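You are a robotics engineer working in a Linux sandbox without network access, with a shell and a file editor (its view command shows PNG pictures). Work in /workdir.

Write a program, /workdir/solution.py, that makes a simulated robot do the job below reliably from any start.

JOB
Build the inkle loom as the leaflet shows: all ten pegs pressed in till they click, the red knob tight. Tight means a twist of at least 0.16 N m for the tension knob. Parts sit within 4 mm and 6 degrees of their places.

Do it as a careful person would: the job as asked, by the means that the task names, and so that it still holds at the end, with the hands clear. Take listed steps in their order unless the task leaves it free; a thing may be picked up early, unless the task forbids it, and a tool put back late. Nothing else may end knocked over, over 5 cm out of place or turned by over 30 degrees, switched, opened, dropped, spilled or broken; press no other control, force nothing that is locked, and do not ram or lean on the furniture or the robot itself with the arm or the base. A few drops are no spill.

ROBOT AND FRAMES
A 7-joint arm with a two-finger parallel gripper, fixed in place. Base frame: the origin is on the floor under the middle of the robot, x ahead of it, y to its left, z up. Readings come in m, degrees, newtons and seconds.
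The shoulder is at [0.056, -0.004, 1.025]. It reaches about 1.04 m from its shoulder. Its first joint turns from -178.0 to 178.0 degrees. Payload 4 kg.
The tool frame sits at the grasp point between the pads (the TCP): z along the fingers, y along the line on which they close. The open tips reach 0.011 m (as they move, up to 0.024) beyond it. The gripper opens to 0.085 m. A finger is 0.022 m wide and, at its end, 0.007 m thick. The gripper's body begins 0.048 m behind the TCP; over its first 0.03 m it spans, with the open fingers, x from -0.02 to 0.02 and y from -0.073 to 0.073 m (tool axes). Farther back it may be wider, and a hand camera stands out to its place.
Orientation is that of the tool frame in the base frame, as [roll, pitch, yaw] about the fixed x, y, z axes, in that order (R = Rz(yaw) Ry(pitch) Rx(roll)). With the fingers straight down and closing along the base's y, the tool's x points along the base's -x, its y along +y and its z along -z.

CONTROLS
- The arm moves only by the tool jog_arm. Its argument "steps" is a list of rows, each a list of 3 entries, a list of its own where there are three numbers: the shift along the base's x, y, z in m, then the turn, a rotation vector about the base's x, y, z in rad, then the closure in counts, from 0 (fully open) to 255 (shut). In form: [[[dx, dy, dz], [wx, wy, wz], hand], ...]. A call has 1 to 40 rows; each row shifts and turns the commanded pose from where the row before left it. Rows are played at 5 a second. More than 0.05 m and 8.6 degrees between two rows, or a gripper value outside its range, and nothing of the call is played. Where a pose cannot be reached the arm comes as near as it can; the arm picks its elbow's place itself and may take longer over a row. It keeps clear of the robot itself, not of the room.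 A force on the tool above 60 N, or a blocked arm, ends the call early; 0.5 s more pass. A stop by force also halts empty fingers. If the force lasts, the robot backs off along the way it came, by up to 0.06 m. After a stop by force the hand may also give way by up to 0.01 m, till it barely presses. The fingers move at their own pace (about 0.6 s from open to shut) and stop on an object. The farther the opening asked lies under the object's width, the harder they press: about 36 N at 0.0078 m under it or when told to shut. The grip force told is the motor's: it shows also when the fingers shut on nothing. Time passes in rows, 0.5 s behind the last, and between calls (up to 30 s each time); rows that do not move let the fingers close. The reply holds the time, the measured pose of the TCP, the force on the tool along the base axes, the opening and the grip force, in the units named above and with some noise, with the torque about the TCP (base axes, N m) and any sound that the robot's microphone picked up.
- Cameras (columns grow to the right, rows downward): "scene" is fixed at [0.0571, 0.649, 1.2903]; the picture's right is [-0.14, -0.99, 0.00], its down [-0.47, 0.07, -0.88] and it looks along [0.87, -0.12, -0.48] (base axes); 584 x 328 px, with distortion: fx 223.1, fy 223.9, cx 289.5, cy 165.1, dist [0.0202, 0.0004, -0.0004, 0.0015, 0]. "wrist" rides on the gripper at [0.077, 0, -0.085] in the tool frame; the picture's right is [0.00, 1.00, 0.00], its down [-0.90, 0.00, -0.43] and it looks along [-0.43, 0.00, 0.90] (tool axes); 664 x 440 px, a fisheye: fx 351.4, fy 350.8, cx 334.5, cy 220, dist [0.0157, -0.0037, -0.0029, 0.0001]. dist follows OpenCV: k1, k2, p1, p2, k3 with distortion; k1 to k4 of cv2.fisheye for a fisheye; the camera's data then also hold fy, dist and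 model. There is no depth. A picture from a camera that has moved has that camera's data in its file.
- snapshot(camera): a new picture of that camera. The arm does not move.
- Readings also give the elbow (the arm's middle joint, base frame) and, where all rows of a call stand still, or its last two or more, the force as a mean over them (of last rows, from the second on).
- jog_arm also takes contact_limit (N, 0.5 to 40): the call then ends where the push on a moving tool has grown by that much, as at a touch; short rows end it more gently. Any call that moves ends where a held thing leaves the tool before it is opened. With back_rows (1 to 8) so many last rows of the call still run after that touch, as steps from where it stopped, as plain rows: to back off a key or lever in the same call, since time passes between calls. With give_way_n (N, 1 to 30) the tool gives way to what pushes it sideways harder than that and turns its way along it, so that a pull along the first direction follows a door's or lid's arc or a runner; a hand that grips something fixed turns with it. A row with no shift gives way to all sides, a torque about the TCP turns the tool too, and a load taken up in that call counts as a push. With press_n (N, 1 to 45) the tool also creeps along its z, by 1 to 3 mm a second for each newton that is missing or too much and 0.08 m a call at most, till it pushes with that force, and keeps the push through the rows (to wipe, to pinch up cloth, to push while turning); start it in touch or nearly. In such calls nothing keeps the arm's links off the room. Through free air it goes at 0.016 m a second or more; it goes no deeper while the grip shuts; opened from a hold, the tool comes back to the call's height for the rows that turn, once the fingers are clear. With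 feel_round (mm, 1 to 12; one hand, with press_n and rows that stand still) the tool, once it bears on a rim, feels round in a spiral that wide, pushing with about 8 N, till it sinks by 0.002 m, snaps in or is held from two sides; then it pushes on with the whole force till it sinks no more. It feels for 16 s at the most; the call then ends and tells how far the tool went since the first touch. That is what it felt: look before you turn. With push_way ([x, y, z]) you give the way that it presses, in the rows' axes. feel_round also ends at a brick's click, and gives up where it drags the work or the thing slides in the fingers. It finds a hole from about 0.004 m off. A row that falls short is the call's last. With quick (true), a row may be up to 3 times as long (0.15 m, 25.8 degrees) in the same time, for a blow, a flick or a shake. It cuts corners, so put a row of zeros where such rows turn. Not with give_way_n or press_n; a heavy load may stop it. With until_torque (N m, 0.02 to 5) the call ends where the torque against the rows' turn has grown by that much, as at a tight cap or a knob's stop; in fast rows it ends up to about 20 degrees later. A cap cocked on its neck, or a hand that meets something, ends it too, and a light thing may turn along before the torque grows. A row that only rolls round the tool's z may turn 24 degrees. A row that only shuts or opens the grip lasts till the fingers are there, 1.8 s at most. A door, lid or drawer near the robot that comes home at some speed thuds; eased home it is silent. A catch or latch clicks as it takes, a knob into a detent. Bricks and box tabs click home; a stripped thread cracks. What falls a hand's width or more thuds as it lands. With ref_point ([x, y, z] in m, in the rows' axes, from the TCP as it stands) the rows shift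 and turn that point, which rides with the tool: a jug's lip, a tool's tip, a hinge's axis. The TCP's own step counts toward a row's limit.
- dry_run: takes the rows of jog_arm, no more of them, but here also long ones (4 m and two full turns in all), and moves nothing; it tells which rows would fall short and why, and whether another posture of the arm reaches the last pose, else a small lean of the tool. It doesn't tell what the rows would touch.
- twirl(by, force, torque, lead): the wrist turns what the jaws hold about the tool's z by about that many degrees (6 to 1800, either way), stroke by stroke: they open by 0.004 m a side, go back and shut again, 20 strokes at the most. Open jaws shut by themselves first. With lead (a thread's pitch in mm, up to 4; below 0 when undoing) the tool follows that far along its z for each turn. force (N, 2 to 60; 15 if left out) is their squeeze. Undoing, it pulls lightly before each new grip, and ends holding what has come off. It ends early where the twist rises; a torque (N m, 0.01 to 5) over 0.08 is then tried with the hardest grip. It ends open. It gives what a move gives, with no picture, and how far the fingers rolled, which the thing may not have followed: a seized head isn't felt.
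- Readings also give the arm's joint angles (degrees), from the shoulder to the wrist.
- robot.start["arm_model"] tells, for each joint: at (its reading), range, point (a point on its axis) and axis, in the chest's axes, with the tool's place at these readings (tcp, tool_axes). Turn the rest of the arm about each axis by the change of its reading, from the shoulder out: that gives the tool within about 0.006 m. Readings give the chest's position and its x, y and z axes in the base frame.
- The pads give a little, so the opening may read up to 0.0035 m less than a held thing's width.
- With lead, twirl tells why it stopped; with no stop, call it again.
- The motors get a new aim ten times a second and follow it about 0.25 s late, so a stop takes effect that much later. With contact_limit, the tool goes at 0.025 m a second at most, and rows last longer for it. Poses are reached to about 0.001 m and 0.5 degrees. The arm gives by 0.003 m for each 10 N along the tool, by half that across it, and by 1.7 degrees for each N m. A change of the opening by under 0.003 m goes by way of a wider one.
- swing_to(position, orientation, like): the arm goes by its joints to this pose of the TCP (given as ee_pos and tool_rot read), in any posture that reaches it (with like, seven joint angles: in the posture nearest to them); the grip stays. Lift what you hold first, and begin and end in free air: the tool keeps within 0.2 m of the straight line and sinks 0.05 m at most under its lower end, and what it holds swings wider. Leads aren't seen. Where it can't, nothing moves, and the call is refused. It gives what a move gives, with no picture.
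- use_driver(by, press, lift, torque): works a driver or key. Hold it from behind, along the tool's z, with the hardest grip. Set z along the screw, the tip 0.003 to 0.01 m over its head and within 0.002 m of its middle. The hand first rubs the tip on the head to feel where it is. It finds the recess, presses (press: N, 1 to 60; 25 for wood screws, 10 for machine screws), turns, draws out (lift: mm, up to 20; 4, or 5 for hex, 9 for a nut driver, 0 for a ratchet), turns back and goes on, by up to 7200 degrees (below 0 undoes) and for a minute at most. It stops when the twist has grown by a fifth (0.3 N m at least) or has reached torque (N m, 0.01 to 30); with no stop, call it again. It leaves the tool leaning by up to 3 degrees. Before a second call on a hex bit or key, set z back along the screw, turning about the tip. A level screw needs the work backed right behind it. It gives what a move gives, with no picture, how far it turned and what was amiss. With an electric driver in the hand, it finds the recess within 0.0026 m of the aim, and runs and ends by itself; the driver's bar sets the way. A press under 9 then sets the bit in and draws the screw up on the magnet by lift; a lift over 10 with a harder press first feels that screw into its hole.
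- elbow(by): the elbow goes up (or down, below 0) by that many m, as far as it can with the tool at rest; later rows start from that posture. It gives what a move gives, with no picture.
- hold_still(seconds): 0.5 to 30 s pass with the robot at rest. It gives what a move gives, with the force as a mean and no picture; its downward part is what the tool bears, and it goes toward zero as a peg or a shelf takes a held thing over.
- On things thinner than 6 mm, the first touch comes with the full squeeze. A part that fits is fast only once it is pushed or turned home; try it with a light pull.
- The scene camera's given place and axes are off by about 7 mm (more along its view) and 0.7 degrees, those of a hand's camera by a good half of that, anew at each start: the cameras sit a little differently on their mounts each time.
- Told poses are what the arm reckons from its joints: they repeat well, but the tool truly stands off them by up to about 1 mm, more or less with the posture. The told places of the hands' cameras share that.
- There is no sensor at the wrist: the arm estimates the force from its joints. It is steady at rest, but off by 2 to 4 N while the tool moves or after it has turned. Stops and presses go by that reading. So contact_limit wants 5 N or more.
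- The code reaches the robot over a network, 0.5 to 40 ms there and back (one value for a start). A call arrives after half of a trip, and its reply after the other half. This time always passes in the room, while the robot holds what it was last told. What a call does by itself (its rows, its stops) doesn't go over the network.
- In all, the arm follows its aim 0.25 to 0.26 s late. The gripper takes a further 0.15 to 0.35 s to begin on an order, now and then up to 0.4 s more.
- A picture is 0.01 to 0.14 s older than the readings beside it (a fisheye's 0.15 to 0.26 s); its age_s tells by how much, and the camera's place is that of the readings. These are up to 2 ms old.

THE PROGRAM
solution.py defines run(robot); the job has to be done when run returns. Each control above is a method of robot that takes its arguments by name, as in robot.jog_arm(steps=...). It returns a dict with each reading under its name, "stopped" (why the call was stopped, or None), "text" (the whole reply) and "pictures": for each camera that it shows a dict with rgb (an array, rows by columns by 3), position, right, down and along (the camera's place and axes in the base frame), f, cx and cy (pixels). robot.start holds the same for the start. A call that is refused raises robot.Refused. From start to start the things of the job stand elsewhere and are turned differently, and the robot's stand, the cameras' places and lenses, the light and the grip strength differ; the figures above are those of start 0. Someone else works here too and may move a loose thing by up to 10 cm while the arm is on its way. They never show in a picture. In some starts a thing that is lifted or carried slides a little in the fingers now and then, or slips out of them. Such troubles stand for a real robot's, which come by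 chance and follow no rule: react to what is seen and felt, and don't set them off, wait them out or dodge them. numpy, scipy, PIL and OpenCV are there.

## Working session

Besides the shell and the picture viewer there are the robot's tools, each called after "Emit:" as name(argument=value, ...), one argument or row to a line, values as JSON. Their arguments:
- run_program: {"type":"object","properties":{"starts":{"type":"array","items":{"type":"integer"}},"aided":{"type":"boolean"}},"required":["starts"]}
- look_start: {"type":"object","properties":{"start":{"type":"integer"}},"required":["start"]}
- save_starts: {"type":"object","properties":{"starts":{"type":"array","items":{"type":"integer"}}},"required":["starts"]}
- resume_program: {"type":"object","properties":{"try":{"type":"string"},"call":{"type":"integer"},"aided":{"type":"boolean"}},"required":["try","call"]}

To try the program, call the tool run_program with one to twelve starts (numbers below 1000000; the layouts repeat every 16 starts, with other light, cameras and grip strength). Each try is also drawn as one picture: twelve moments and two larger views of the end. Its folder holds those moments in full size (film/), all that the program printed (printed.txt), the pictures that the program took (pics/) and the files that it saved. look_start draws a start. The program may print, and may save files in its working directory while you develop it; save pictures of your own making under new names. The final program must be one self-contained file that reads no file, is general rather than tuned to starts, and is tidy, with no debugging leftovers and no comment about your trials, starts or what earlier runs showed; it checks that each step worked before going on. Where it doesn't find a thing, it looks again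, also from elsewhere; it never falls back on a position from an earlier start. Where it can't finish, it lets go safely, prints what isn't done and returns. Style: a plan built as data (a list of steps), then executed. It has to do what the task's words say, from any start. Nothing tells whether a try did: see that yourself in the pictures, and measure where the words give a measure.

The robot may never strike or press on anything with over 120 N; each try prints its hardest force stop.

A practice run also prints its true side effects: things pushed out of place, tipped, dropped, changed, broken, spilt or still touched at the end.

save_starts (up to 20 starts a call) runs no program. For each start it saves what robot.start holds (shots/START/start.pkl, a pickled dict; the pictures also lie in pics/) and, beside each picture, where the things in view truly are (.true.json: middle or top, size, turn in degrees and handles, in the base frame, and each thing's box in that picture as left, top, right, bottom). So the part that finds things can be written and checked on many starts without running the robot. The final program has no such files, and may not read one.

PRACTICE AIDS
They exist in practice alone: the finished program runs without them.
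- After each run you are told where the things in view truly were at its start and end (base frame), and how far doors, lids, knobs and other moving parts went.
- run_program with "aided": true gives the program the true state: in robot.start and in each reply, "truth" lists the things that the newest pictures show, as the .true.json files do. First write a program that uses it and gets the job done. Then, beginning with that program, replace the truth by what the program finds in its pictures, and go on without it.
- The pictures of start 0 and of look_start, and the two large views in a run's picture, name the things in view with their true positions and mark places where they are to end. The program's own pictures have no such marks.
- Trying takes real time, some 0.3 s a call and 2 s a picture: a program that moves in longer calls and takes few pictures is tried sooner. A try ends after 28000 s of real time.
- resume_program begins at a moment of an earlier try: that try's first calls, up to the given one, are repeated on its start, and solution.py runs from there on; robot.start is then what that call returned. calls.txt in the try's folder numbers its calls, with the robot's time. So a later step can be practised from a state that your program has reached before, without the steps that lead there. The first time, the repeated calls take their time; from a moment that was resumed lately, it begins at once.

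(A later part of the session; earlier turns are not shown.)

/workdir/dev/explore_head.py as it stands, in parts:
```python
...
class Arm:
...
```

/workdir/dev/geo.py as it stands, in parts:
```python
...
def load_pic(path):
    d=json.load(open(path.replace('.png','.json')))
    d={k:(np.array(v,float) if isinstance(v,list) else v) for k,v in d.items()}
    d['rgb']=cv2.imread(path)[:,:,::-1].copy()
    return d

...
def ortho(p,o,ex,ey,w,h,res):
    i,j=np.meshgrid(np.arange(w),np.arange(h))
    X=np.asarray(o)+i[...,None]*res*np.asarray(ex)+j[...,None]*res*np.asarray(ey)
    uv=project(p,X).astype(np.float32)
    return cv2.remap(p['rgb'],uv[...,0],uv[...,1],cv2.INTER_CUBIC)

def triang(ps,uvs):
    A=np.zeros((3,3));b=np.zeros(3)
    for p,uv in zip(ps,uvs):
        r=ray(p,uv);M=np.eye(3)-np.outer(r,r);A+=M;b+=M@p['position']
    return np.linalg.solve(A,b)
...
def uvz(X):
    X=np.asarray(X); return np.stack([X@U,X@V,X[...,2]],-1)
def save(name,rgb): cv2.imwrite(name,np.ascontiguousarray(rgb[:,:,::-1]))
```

```bash
cd /workdir && ls runs/004_start1/pics/*wrist.png | xargs -n1 basename | tr '\n' ' '; cat > dev/mont.py <<'EOF'
import sys,cv2,numpy as np,glob
def mont(files,out,cols=3,scale=1.0,rot=False):
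    ims=[]
    for f in files:
        im=cv2.imread(f)
        if rot: im=im[::-1,::-1].copy()
        im=cv2.resize(im,None,fx=scale,fy=scale,interpolation=cv2.INTER_CUBIC if scale>1 else cv2.INTER_AREA)
        cv2.putText(im,f.split('/')[-1][:-4],(5,20),0,0.6,(0,255,255),2); ims.append(im)
    h=max(i.shape[0] for i in ims); w=max(i.shape[1] for i in ims)
    ims=[cv2.copyMakeBorder(i,0,h-i.shape[0],0,w-i.shape[1],cv2.BORDER_CONSTANT) for i in ims]
    while len(ims)%cols: ims.append(np.zeros_like(ims[0]))
    cv2.imwrite(out,np.vstack([np.hstack(ims[i:i+cols]) for i in range(0,len(ims),cols)]))
if __name__=='__main__':
    mont(sys.argv[4:],sys.argv[1],int(sys.argv[2]),float(sys.argv[3]))
EOF
F=($(ls runs/004_start1/pics/*wrist.png)); python3 dev/mont.py tmp/a.png 3 0.9 ${F[@]:1:9}; python3 dev/mont.py tmp/b.png 3 0.9 ${F[@]:10:12}
```

```text
000_wrist.png 002_wrist.png 004_wrist.png 006_wrist.png 009_wrist.png 012_wrist.png 014_wrist.png 016_wrist.png 019_wrist.png 021_wrist.png 023_wrist.png 025_wrist.png 028_wrist.png 030_wrist.png 033_wrist.png 035_wrist.png 037_wrist.png 039_wrist.png 042_wrist.png 044_wrist.png 047_wrist.png 049_wrist.png 051_wrist.png 
```

View /workdir/tmp/a.png

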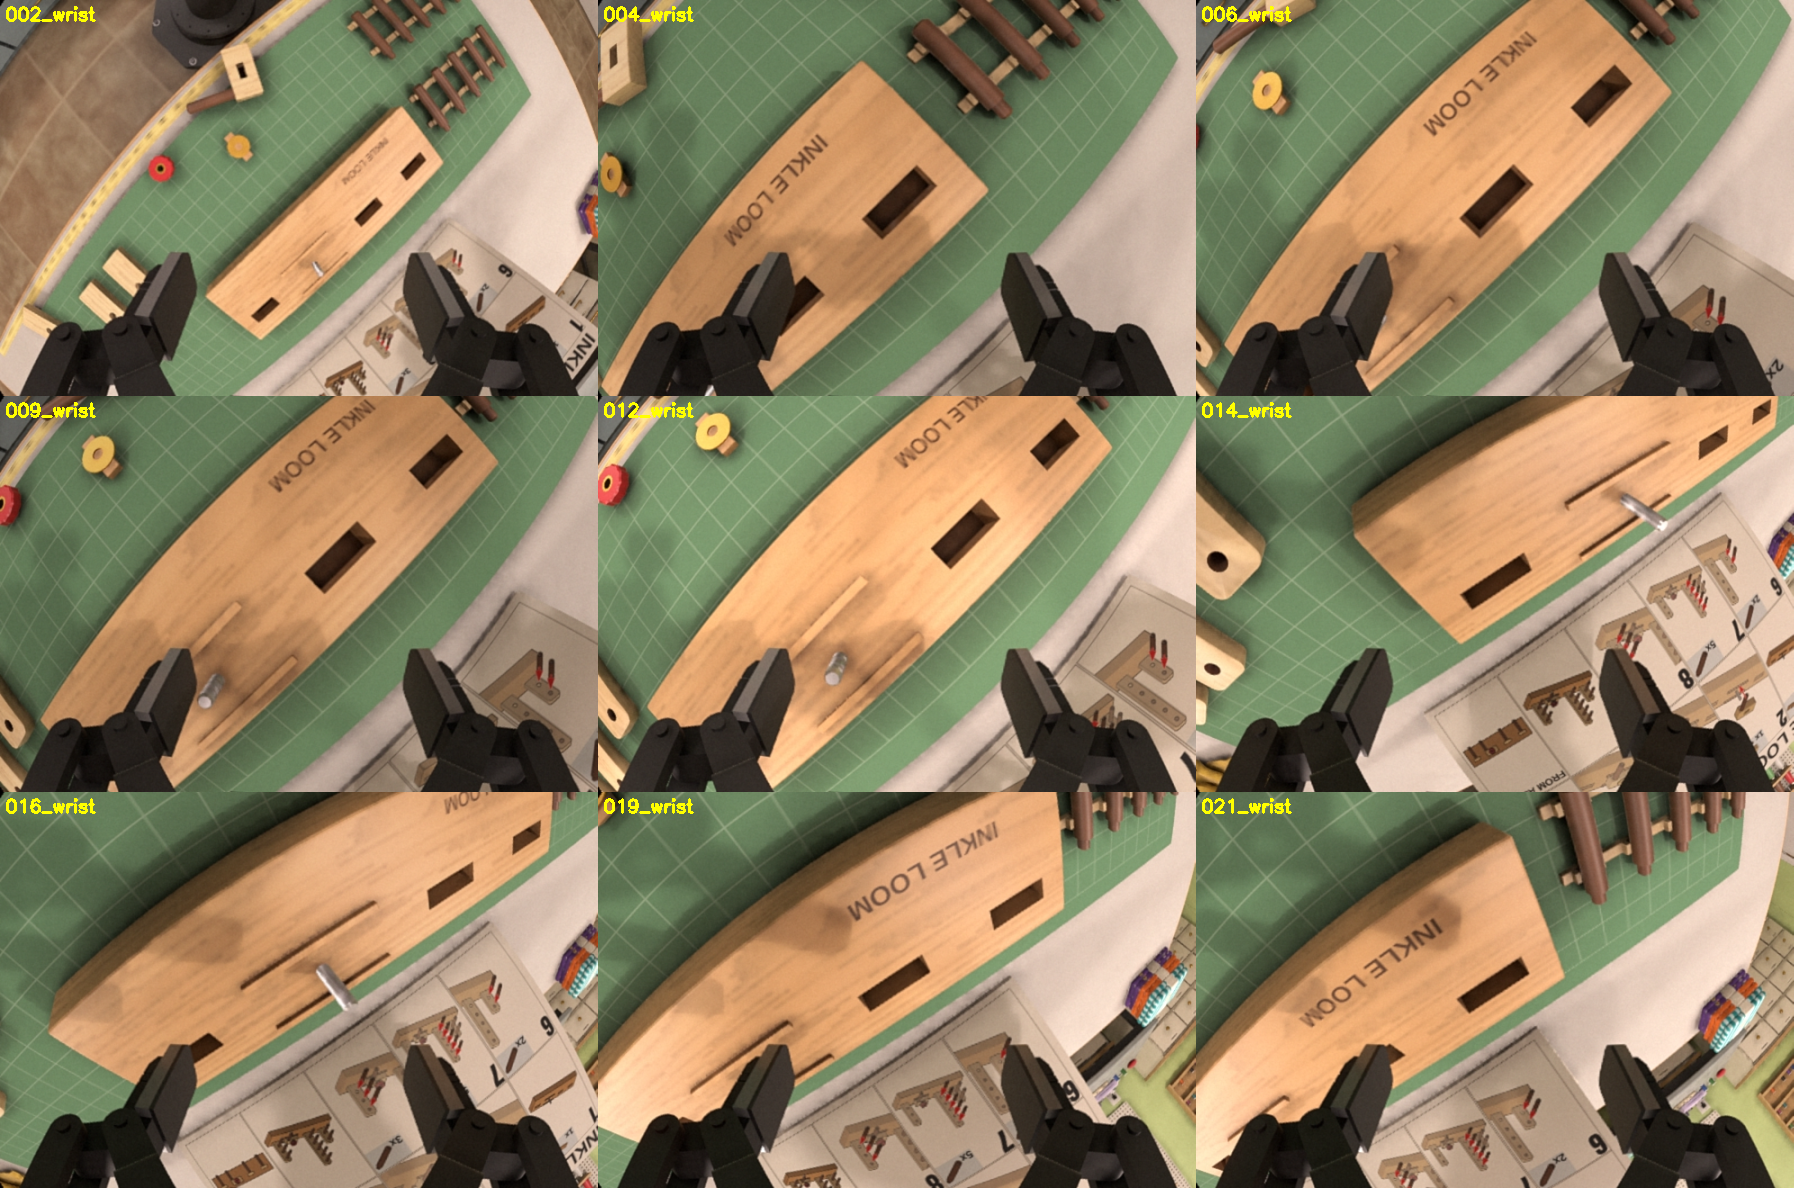

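View /workdir/tmp/b.png

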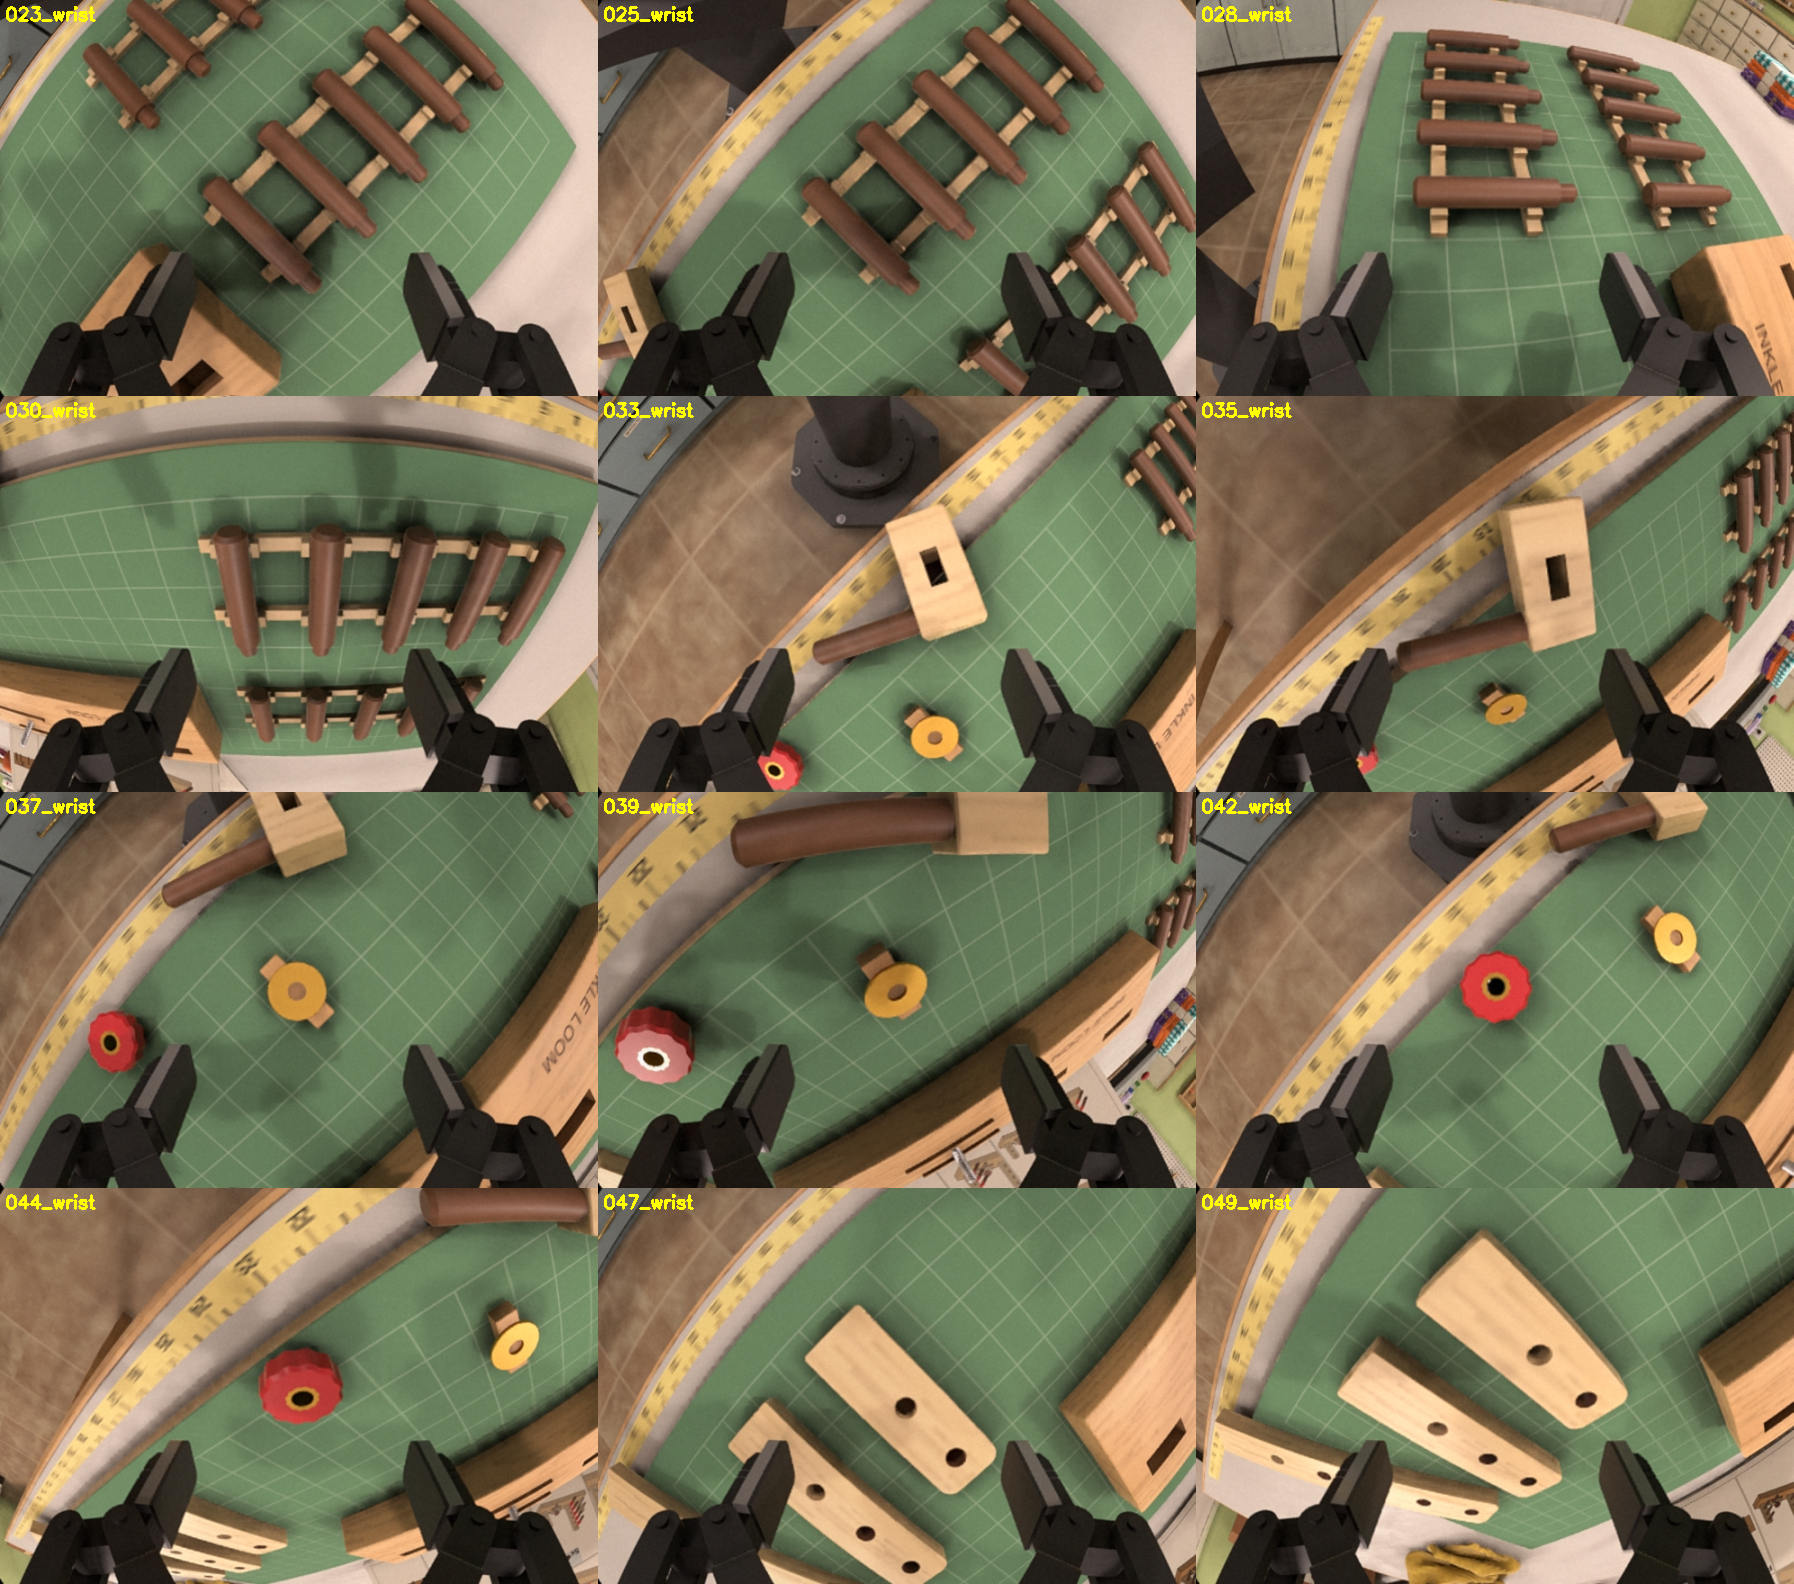

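```bash
cd /workdir/dev && cat >> geo.py <<'EOF'
def W(u,v,z): return u*U+v*V+z*Z
def top(p,u0,u1,v0,v1,z,res=0.0002,grid=0.01):
    im=ortho(p,W(u0,v1,z),U,-V,int(round((u1-u0)/res)),int(round((v1-v0)/res)),res).copy()
    if grid:
        for k in range(int(np.ceil(u0/grid)),int(u1/grid)+1):
            x=int(round((k*grid-u0)/res)); cv2.line(im,(x,0),(x,8),(255,255,0),1)
            if k%2==0: cv2.putText(im,'%d'%round(k*grid*1000),(x-12,22),0,0.4,(255,255,0),1)
        for k in range(int(np.ceil(v0/grid)),int(v1/grid)+1):
            y=int(round((v1-k*grid)/res)); cv2.line(im,(0,y),(8,y),(255,255,0),1)
            if k%2==0: cv2.putText(im,'%d'%round(k*grid*1000),(10,y+4),0,0.4,(255,255,0),1)
    return im
EOF
python3 -c "
from geo import *
np.set_printoptions(precision=4,suppress=True)
import glob
P={int(f[-13:-10]):load_pic(f) for f in glob.glob('../runs/004_start1/pics/*wrist.png')}
for n in sorted(P): print(n,uvz(P[n]['position']))
def c(q,col,row): return np.array([(q[0]-598*col+.5)/.9-.5,(q[1]-396*row+.5)/.9-.5])
print('corner BL',uvz(triang([P[4],P[6],P[9],P[21]],[c((988,190),1,0),c((1671,92),2,0),c((497,462),0,1),c((1563,977),2,2)])))
print('stud top',uvz(triang([P[9],P[12],P[14],P[16]],[c((205,702),0,1),c((833,677),1,1),c((1661,523),2,1),c((345,1005),0,2)])))
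save('../tmp/a.png',np.vstack([top(P[n],0.06,0.44,0.53,0.66,0.782,0.00025) for n in (6,12,16)]))
"
```

```text
0 [0.1108 0.3747 1.166 ]
2 [0.2495 0.4503 1.1496]
4 [0.1153 0.5998 0.9474]
6 [0.1979 0.6005 0.949 ]
9 [0.2294 0.5998 0.9497]
12 [0.2475 0.5964 0.947 ]
14 [0.3906 0.4903 0.8995]
16 [0.3089 0.4902 0.8981]
19 [0.2003 0.4914 0.8991]
21 [0.1139 0.4908 0.8987]
23 [-0.0002  0.585   0.9286]
25 [0.0001 0.4545 0.9278]
28 [0.1187 0.4213 0.8785]
30 [0.001  0.3502 0.8791]
33 [0.2192 0.3705 0.9285]
35 [0.2195 0.2804 0.87  ]
37 [0.2601 0.4453 0.9086]
39 [0.2583 0.3507 0.8485]
42 [0.3485 0.3958 0.909 ]
44 [0.3002 0.3214 0.8493]
47 [0.4694 0.4431 0.924 ]
49 [0.4494 0.4007 0.8785]
51 [0.537  0.4338 0.9352]
corner BL [0.0773 0.6447 0.7843]
stud top [0.2962 0.6155 0.8122]
```

View /workdir/tmp/a.png

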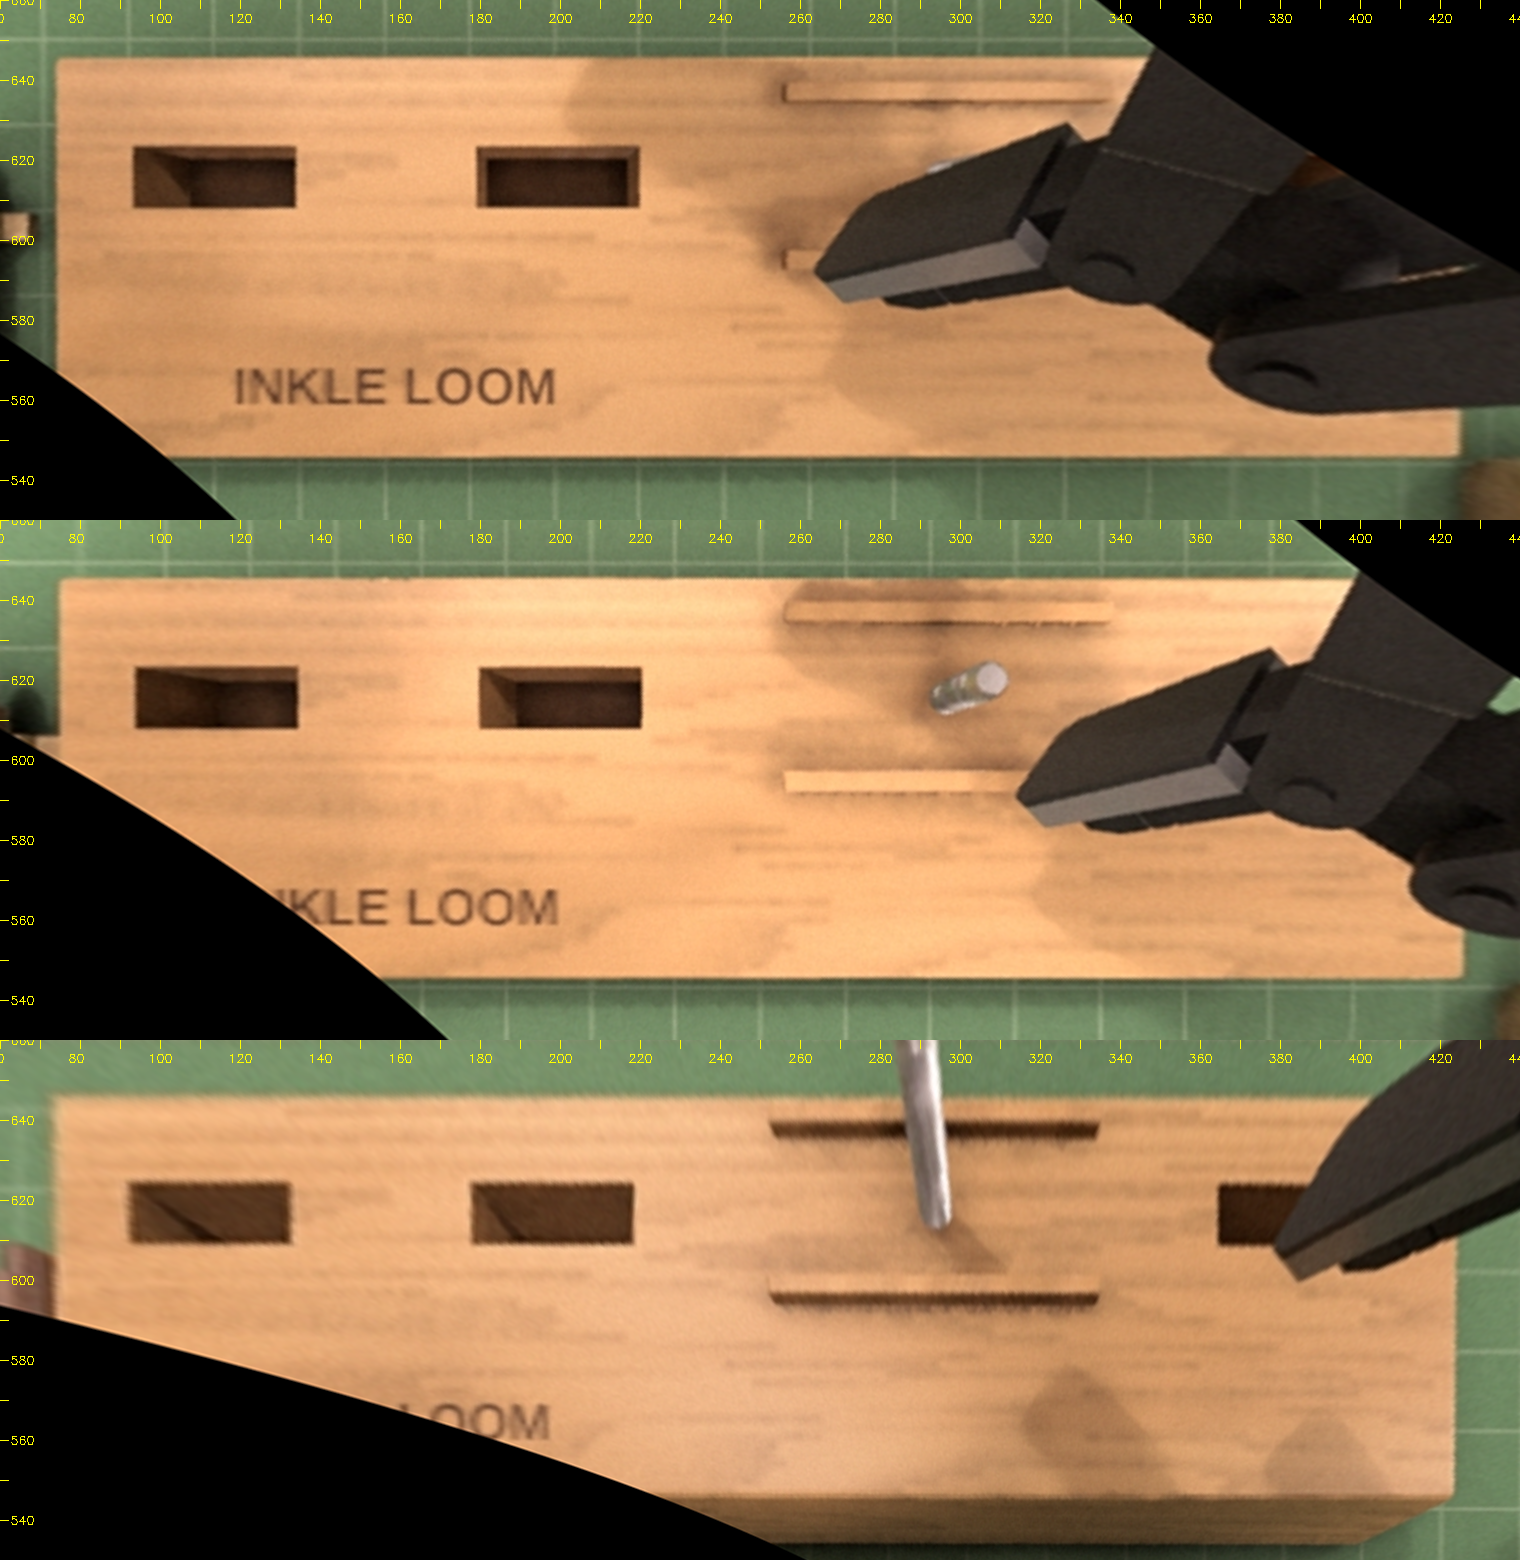

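```bash
cd /workdir/dev && python3 -c "
from geo import *
import glob
P={int(f[-13:-10]):load_pic(f) for f in glob.glob('../runs/004_start1/pics/*wrist.png')}
r=0.00016
a=np.hstack([top(P[25],-0.03,0.05,0.40,0.51,0.763,r),top(P[28],-0.03,0.05,0.40,0.51,0.763,r),top(P[47],0.45,0.53,0.425,0.535,0.766,r)])
b=np.hstack([top(P[33],0.16,0.29,0.32,0.42,0.773,r),top(P[37],0.235,0.285,0.395,0.495,0.761,r),top(P[42],0.318,0.378,0.345,0.445,0.767,r)])
w=min(a.shape[1],b.shape[1])
save('../tmp/a.png',np.vstack([a[:,:w],b[:,:w]]))
def z(n,x,y,s=110,k=5): return cv2.resize(P[n]['rgb'][y-s//2:y+s//2,x-s*3//4:x+s*3//4],None,fx=k*.7,fy=k*.7,interpolation=cv2.INTER_CUBIC)
save('../tmp/b.png',np.vstack([np.hstack([z(28,350,215),z(30,270,180),z(39,330,215)]),np.hstack([z(44,335,220),z(49,400,210),z(49,290,100)]),np.hstack([z(16,380,210),z(14,330,200),z(44,570,160)])]))
"
```

```text
Traceback (most recent call last):
  File "<string>", line 6, in <module>
    a=np.hstack([top(P[25],-0.03,0.05,0.40,0.51,0.763,r),top(P[28],-0.03,0.05,0.40,0.51,0.763,r),top(P[47],0.45,0.53,0.425,0.535,0.766,r)])
ValueError: all the input array dimensions except for the concatenation axis must match exactly, but along dimension 0, the array at index 0 has size 687 and the array at index 2 has size 688
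```

View /workdir/tmp/a.png

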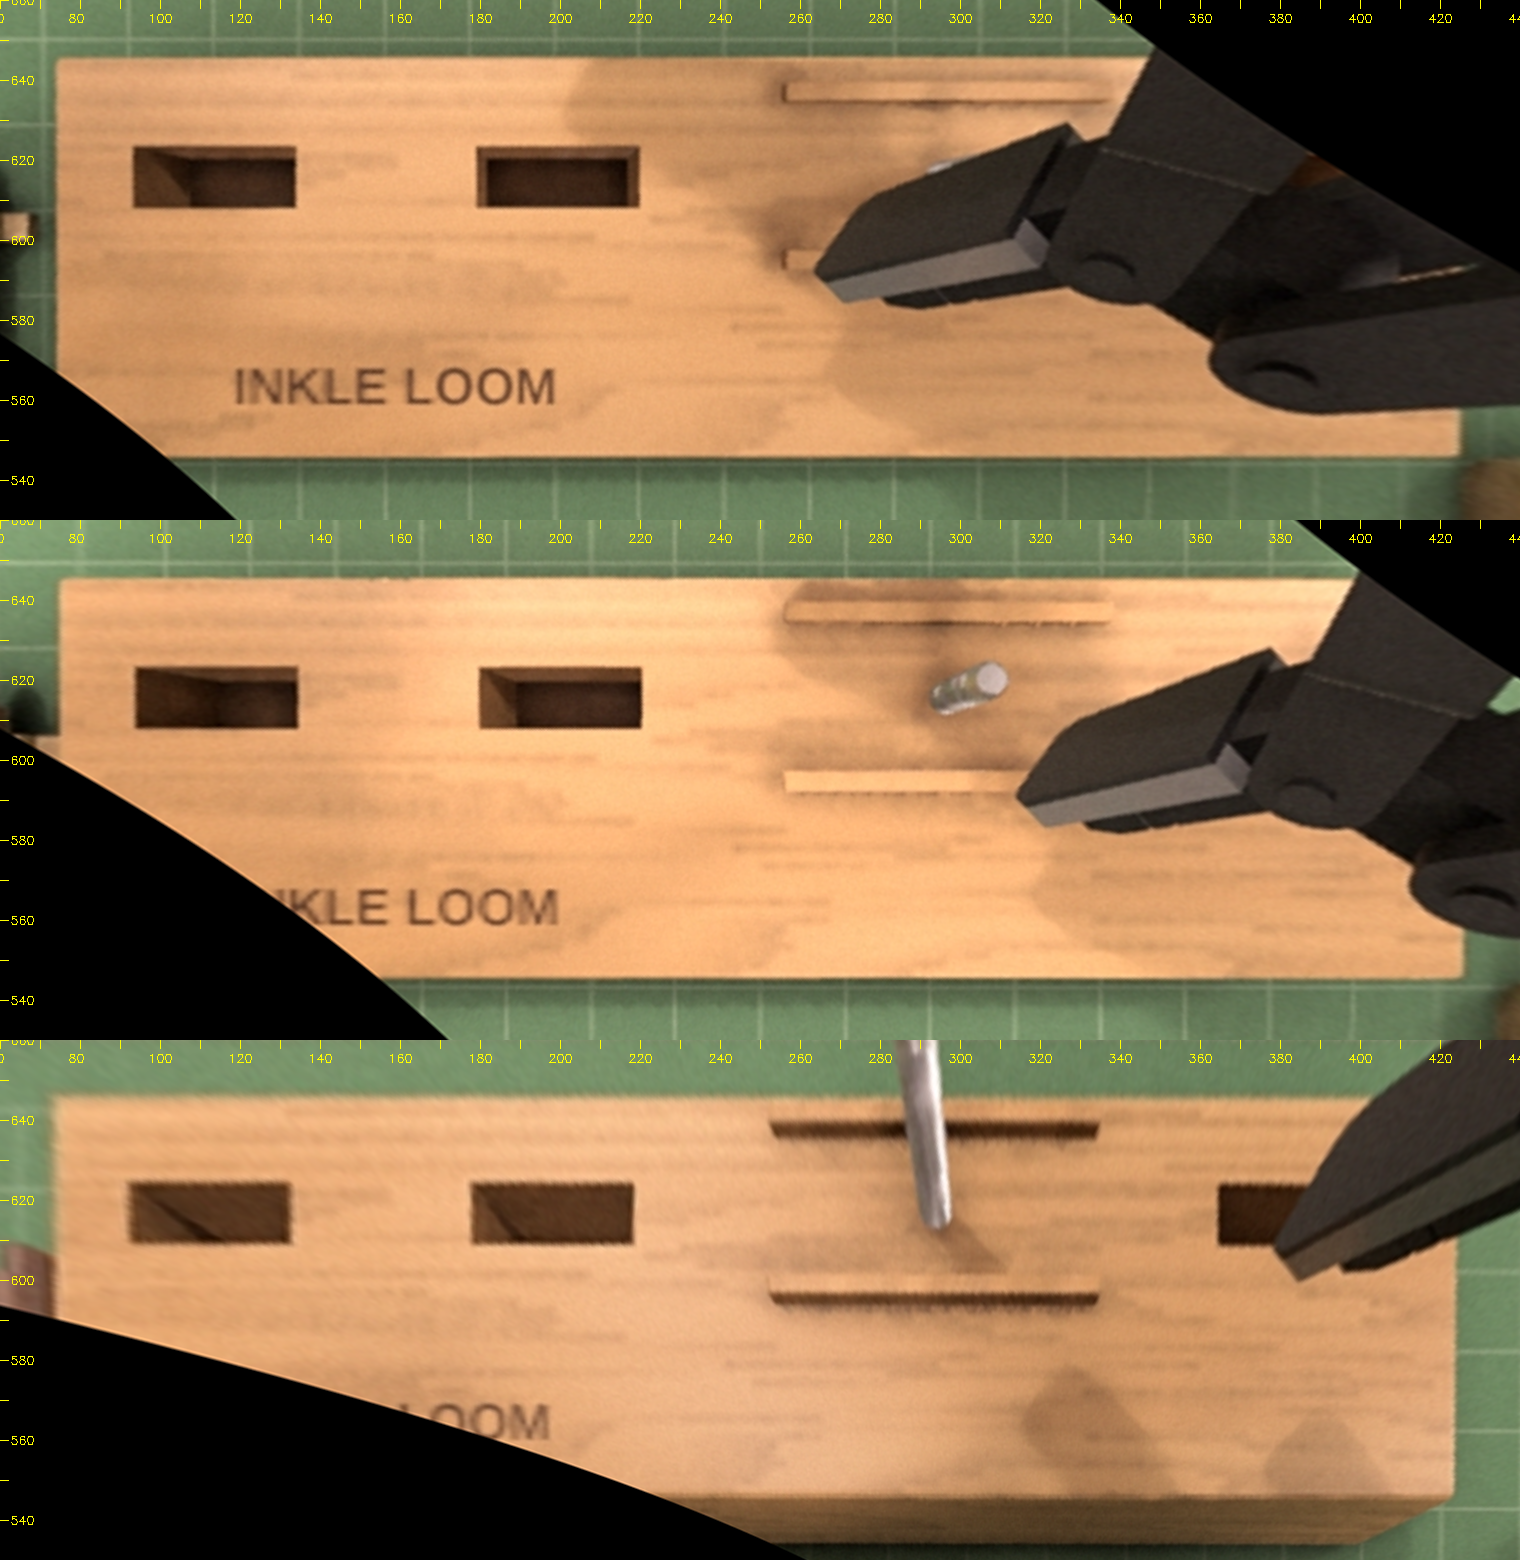

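View /workdir/tmp/b.png

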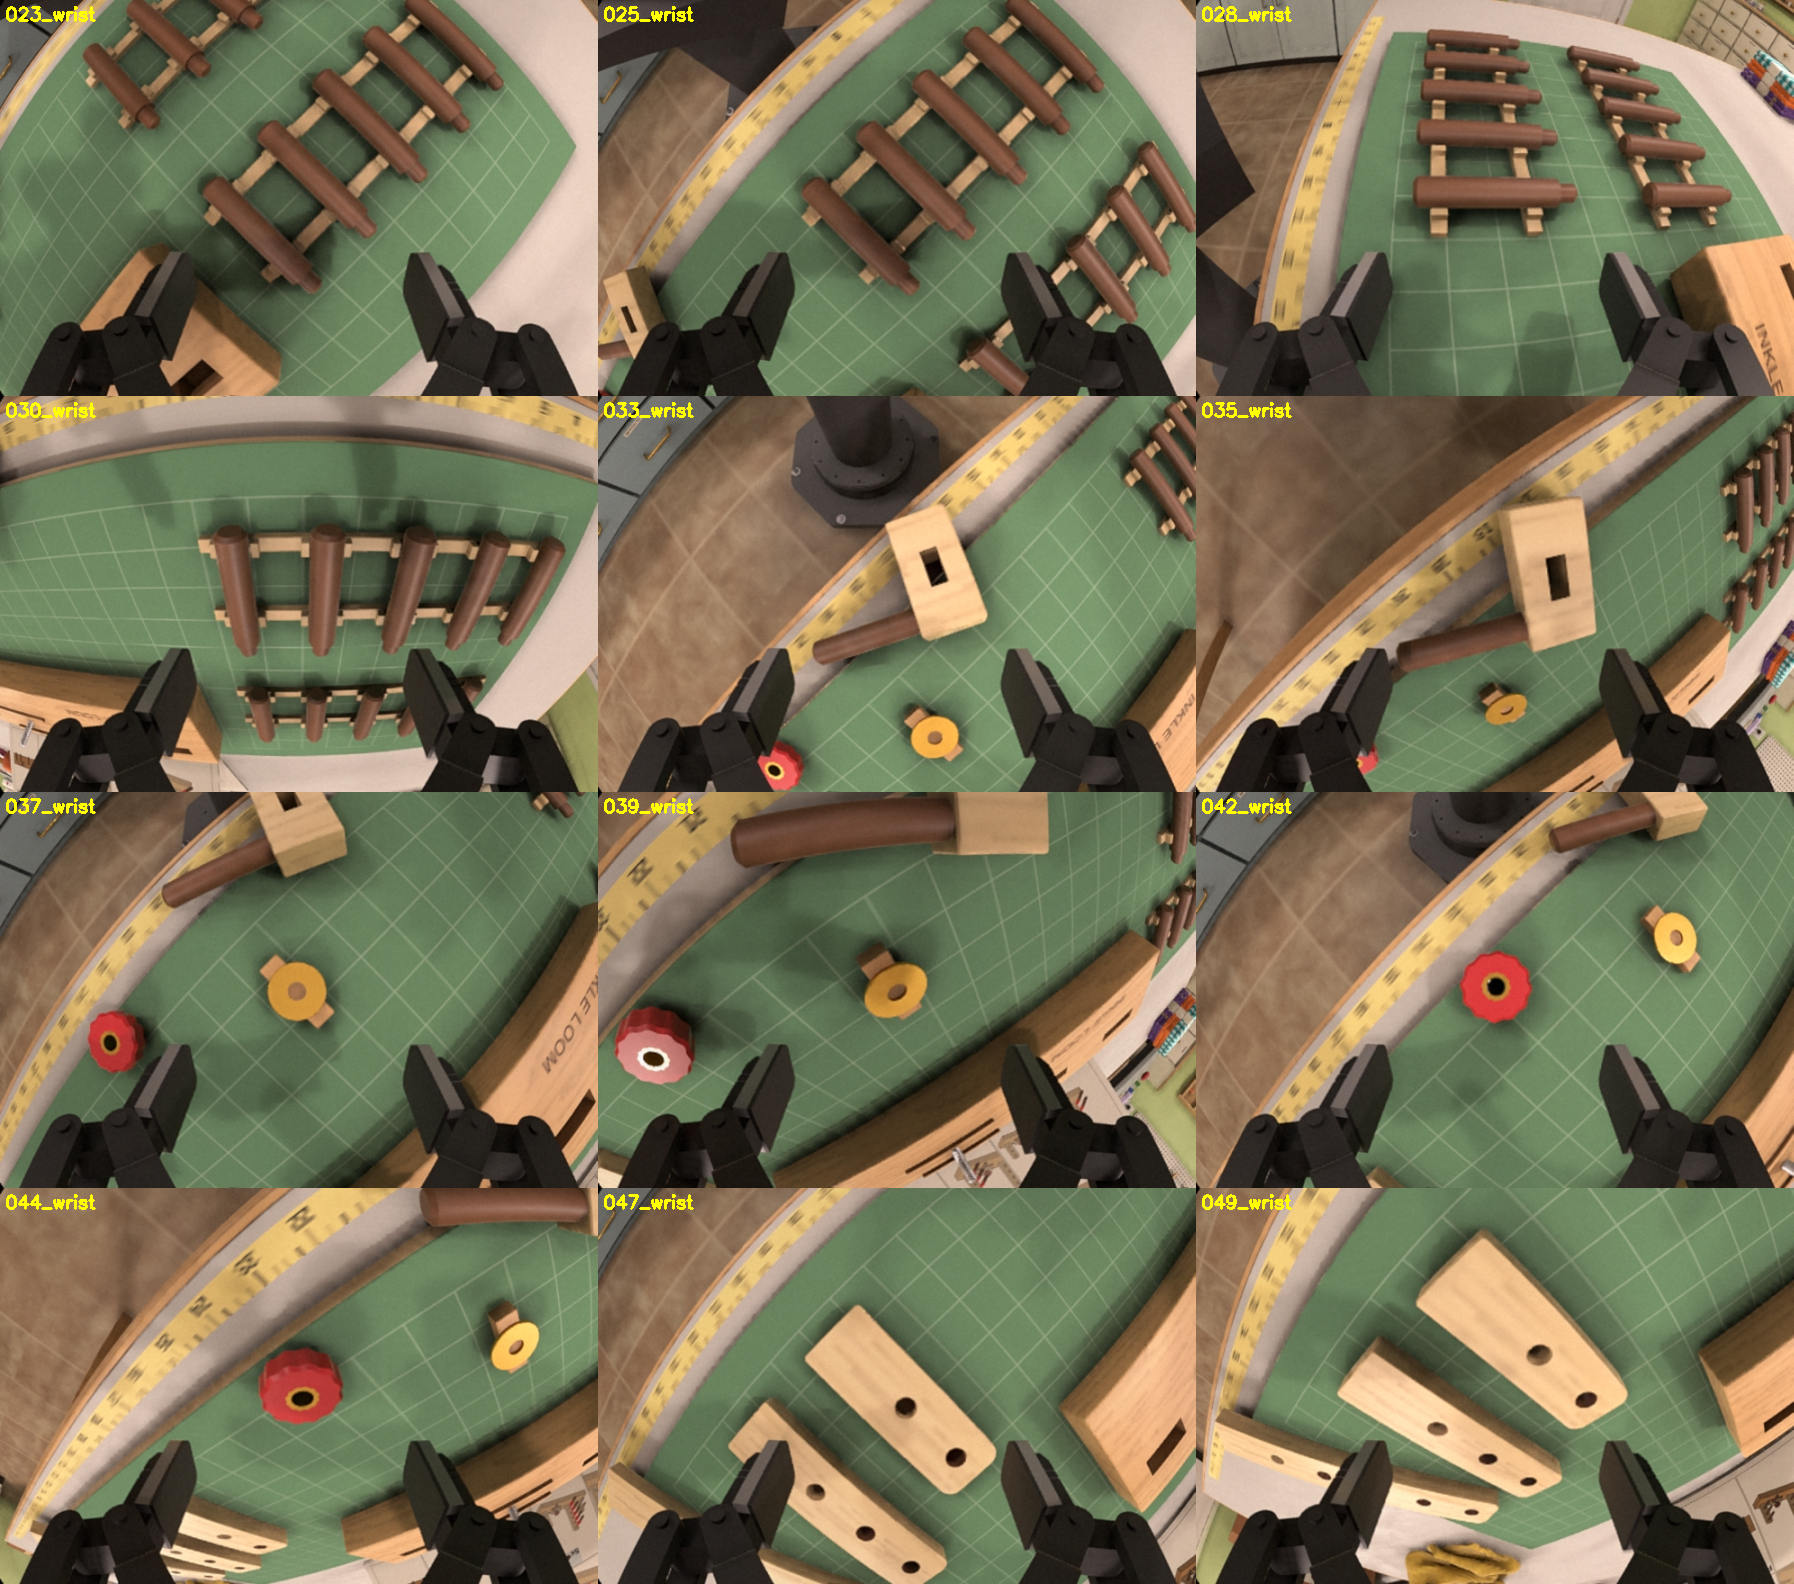

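```bash
cd /workdir/dev && cat >> geo.py <<'EOF'
def grid(rows):
    out=[]
    for r in rows:
        h=max(i.shape[0] for i in r)
        out.append(np.hstack([cv2.copyMakeBorder(np.ascontiguousarray(i),0,h-i.shape[0],0,2,cv2.BORDER_CONSTANT) for i in r]))
    w=max(i.shape[1] for i in out)
    return np.vstack([cv2.copyMakeBorder(i,0,2,0,w-i.shape[1],cv2.BORDER_CONSTANT) for i in out])
def zoom(p,x,y,w=160,h=110,k=3.5):
    M=np.array([[k,0,k*(w/2-x)],[0,k,k*(h/2-y)]],float)
    return cv2.warpAffine(p['rgb'],M,(int(w*k),int(h*k)),flags=cv2.INTER_CUBIC)
EOF
python3 -c "
from geo import *
import glob
P={int(f[-13:-10]):load_pic(f) for f in glob.glob('../runs/004_start1/pics/*wrist.png')}
r=0.0002
save('../tmp/a.png',grid([[top(P[25],-0.03,0.05,0.40,0.51,0.763,r),top(P[28],-0.03,0.05,0.40,0.51,0.763,r),top(P[47],0.45,0.53,0.415,0.545,0.766,r)],[top(P[33],0.16,0.29,0.32,0.42,0.773,r),top(P[37],0.235,0.285,0.395,0.495,0.761,r),top(P[42],0.318,0.378,0.345,0.445,0.767,r)]]))
z=lambda n,x,y: zoom(P[n],x,y,130,90,3.2)
save('../tmp/b.png',grid([[z(28,370,215),z(30,270,180),z(39,330,215)],[z(44,335,220),z(49,410,210),z(49,290,100)],[z(16,380,210),z(14,330,200),z(44,570,160)]]))
"
```

```text
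(no output)
```

View /workdir/tmp/a.png

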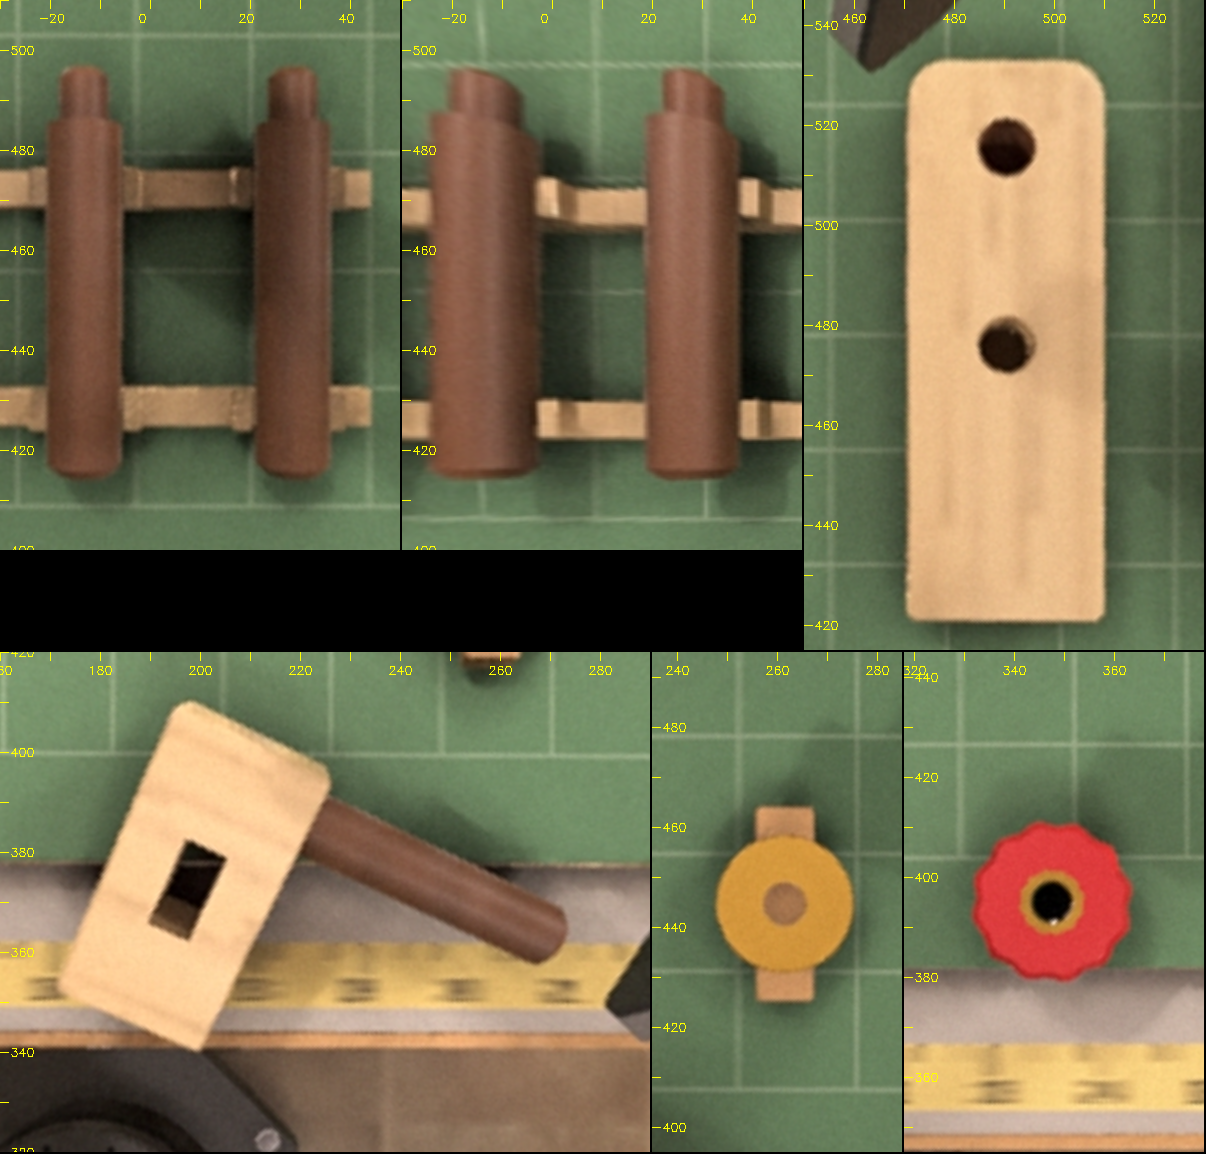

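View /workdir/tmp/b.png

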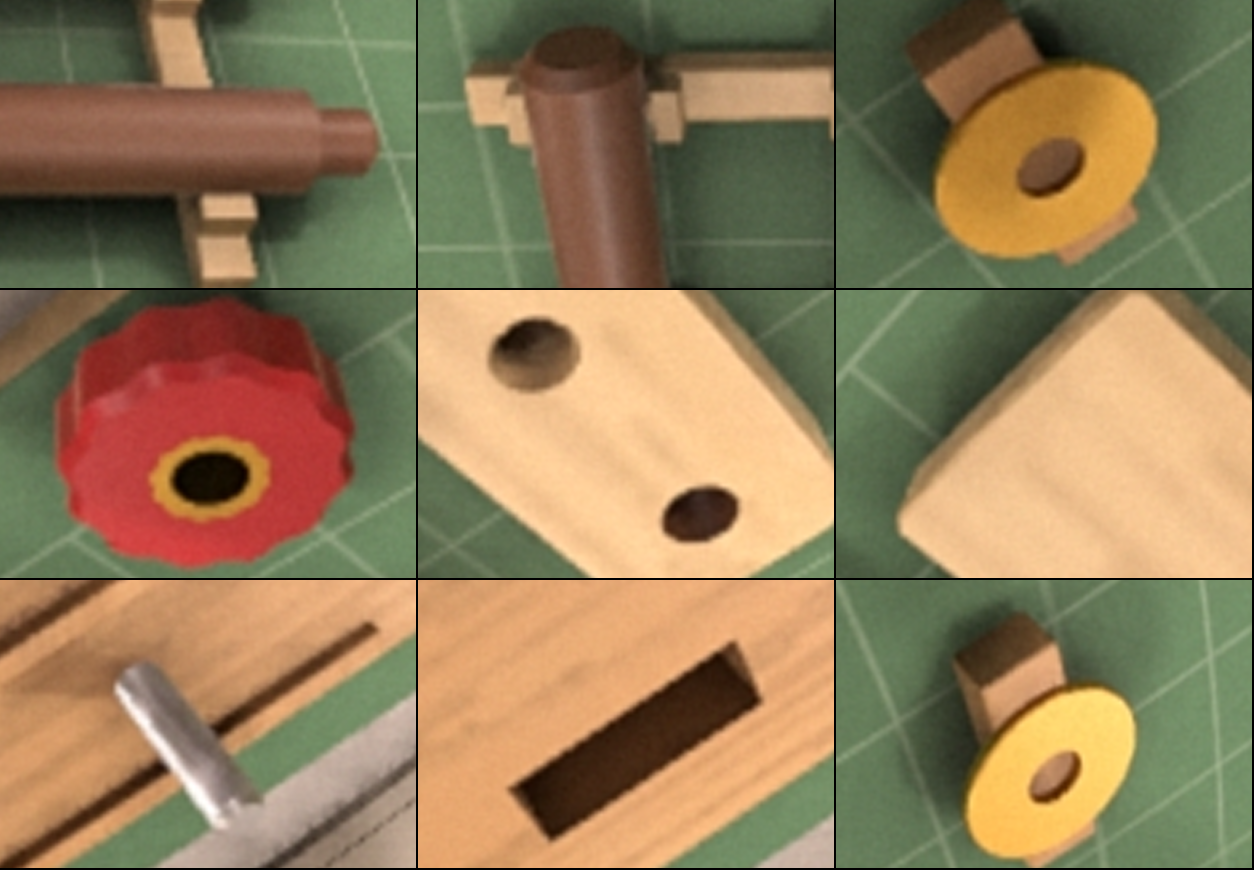

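```bash
cd /workdir && cat dev/explore_head.py > solution.py && cat >> solution.py <<'EOF'
def short(r): return {k:v for k,v in r.items() if k in('time','ee_pos','tool_rot','force','grip_width','gripper_force','joint angles','stopped')}
def run(robot):
    A=Arm(robot)
    s=robot.start['pictures']['scene']
    print(robot.dry_run(steps=[[[0.3,0,0],[0,0,0],0],[[0.3,0,0],[0,0,0],0]]))
    print(robot.dry_run(steps=[[[0.05,0,0],[0,0,1.5],0]]))
    print(robot.dry_run(steps=[[[0.05,0,0],[0,0,-1.5],0]]))
    p=s['position']+0.27*s['along']+np.array([0,0,-0.06])
    for yaw in (-22,23,68):
        r=robot.swing_to(position=p.tolist(),orientation=[180,0,yaw]); print(short(r))
        robot.snapshot(camera='scene')
    print(r['text'])
    for h in (40,80,120,160,200,220,230,255):
        r=robot.jog_arm(steps=[[[0,0,0],[0,0,0],h]]); print(h,r['time'],r['grip_width'],r['gripper_force'])
        if h in (120,200,255):
            robot.snapshot(camera='scene'); robot.snapshot(camera='wrist')
EOF
```

```text
(no output)
```

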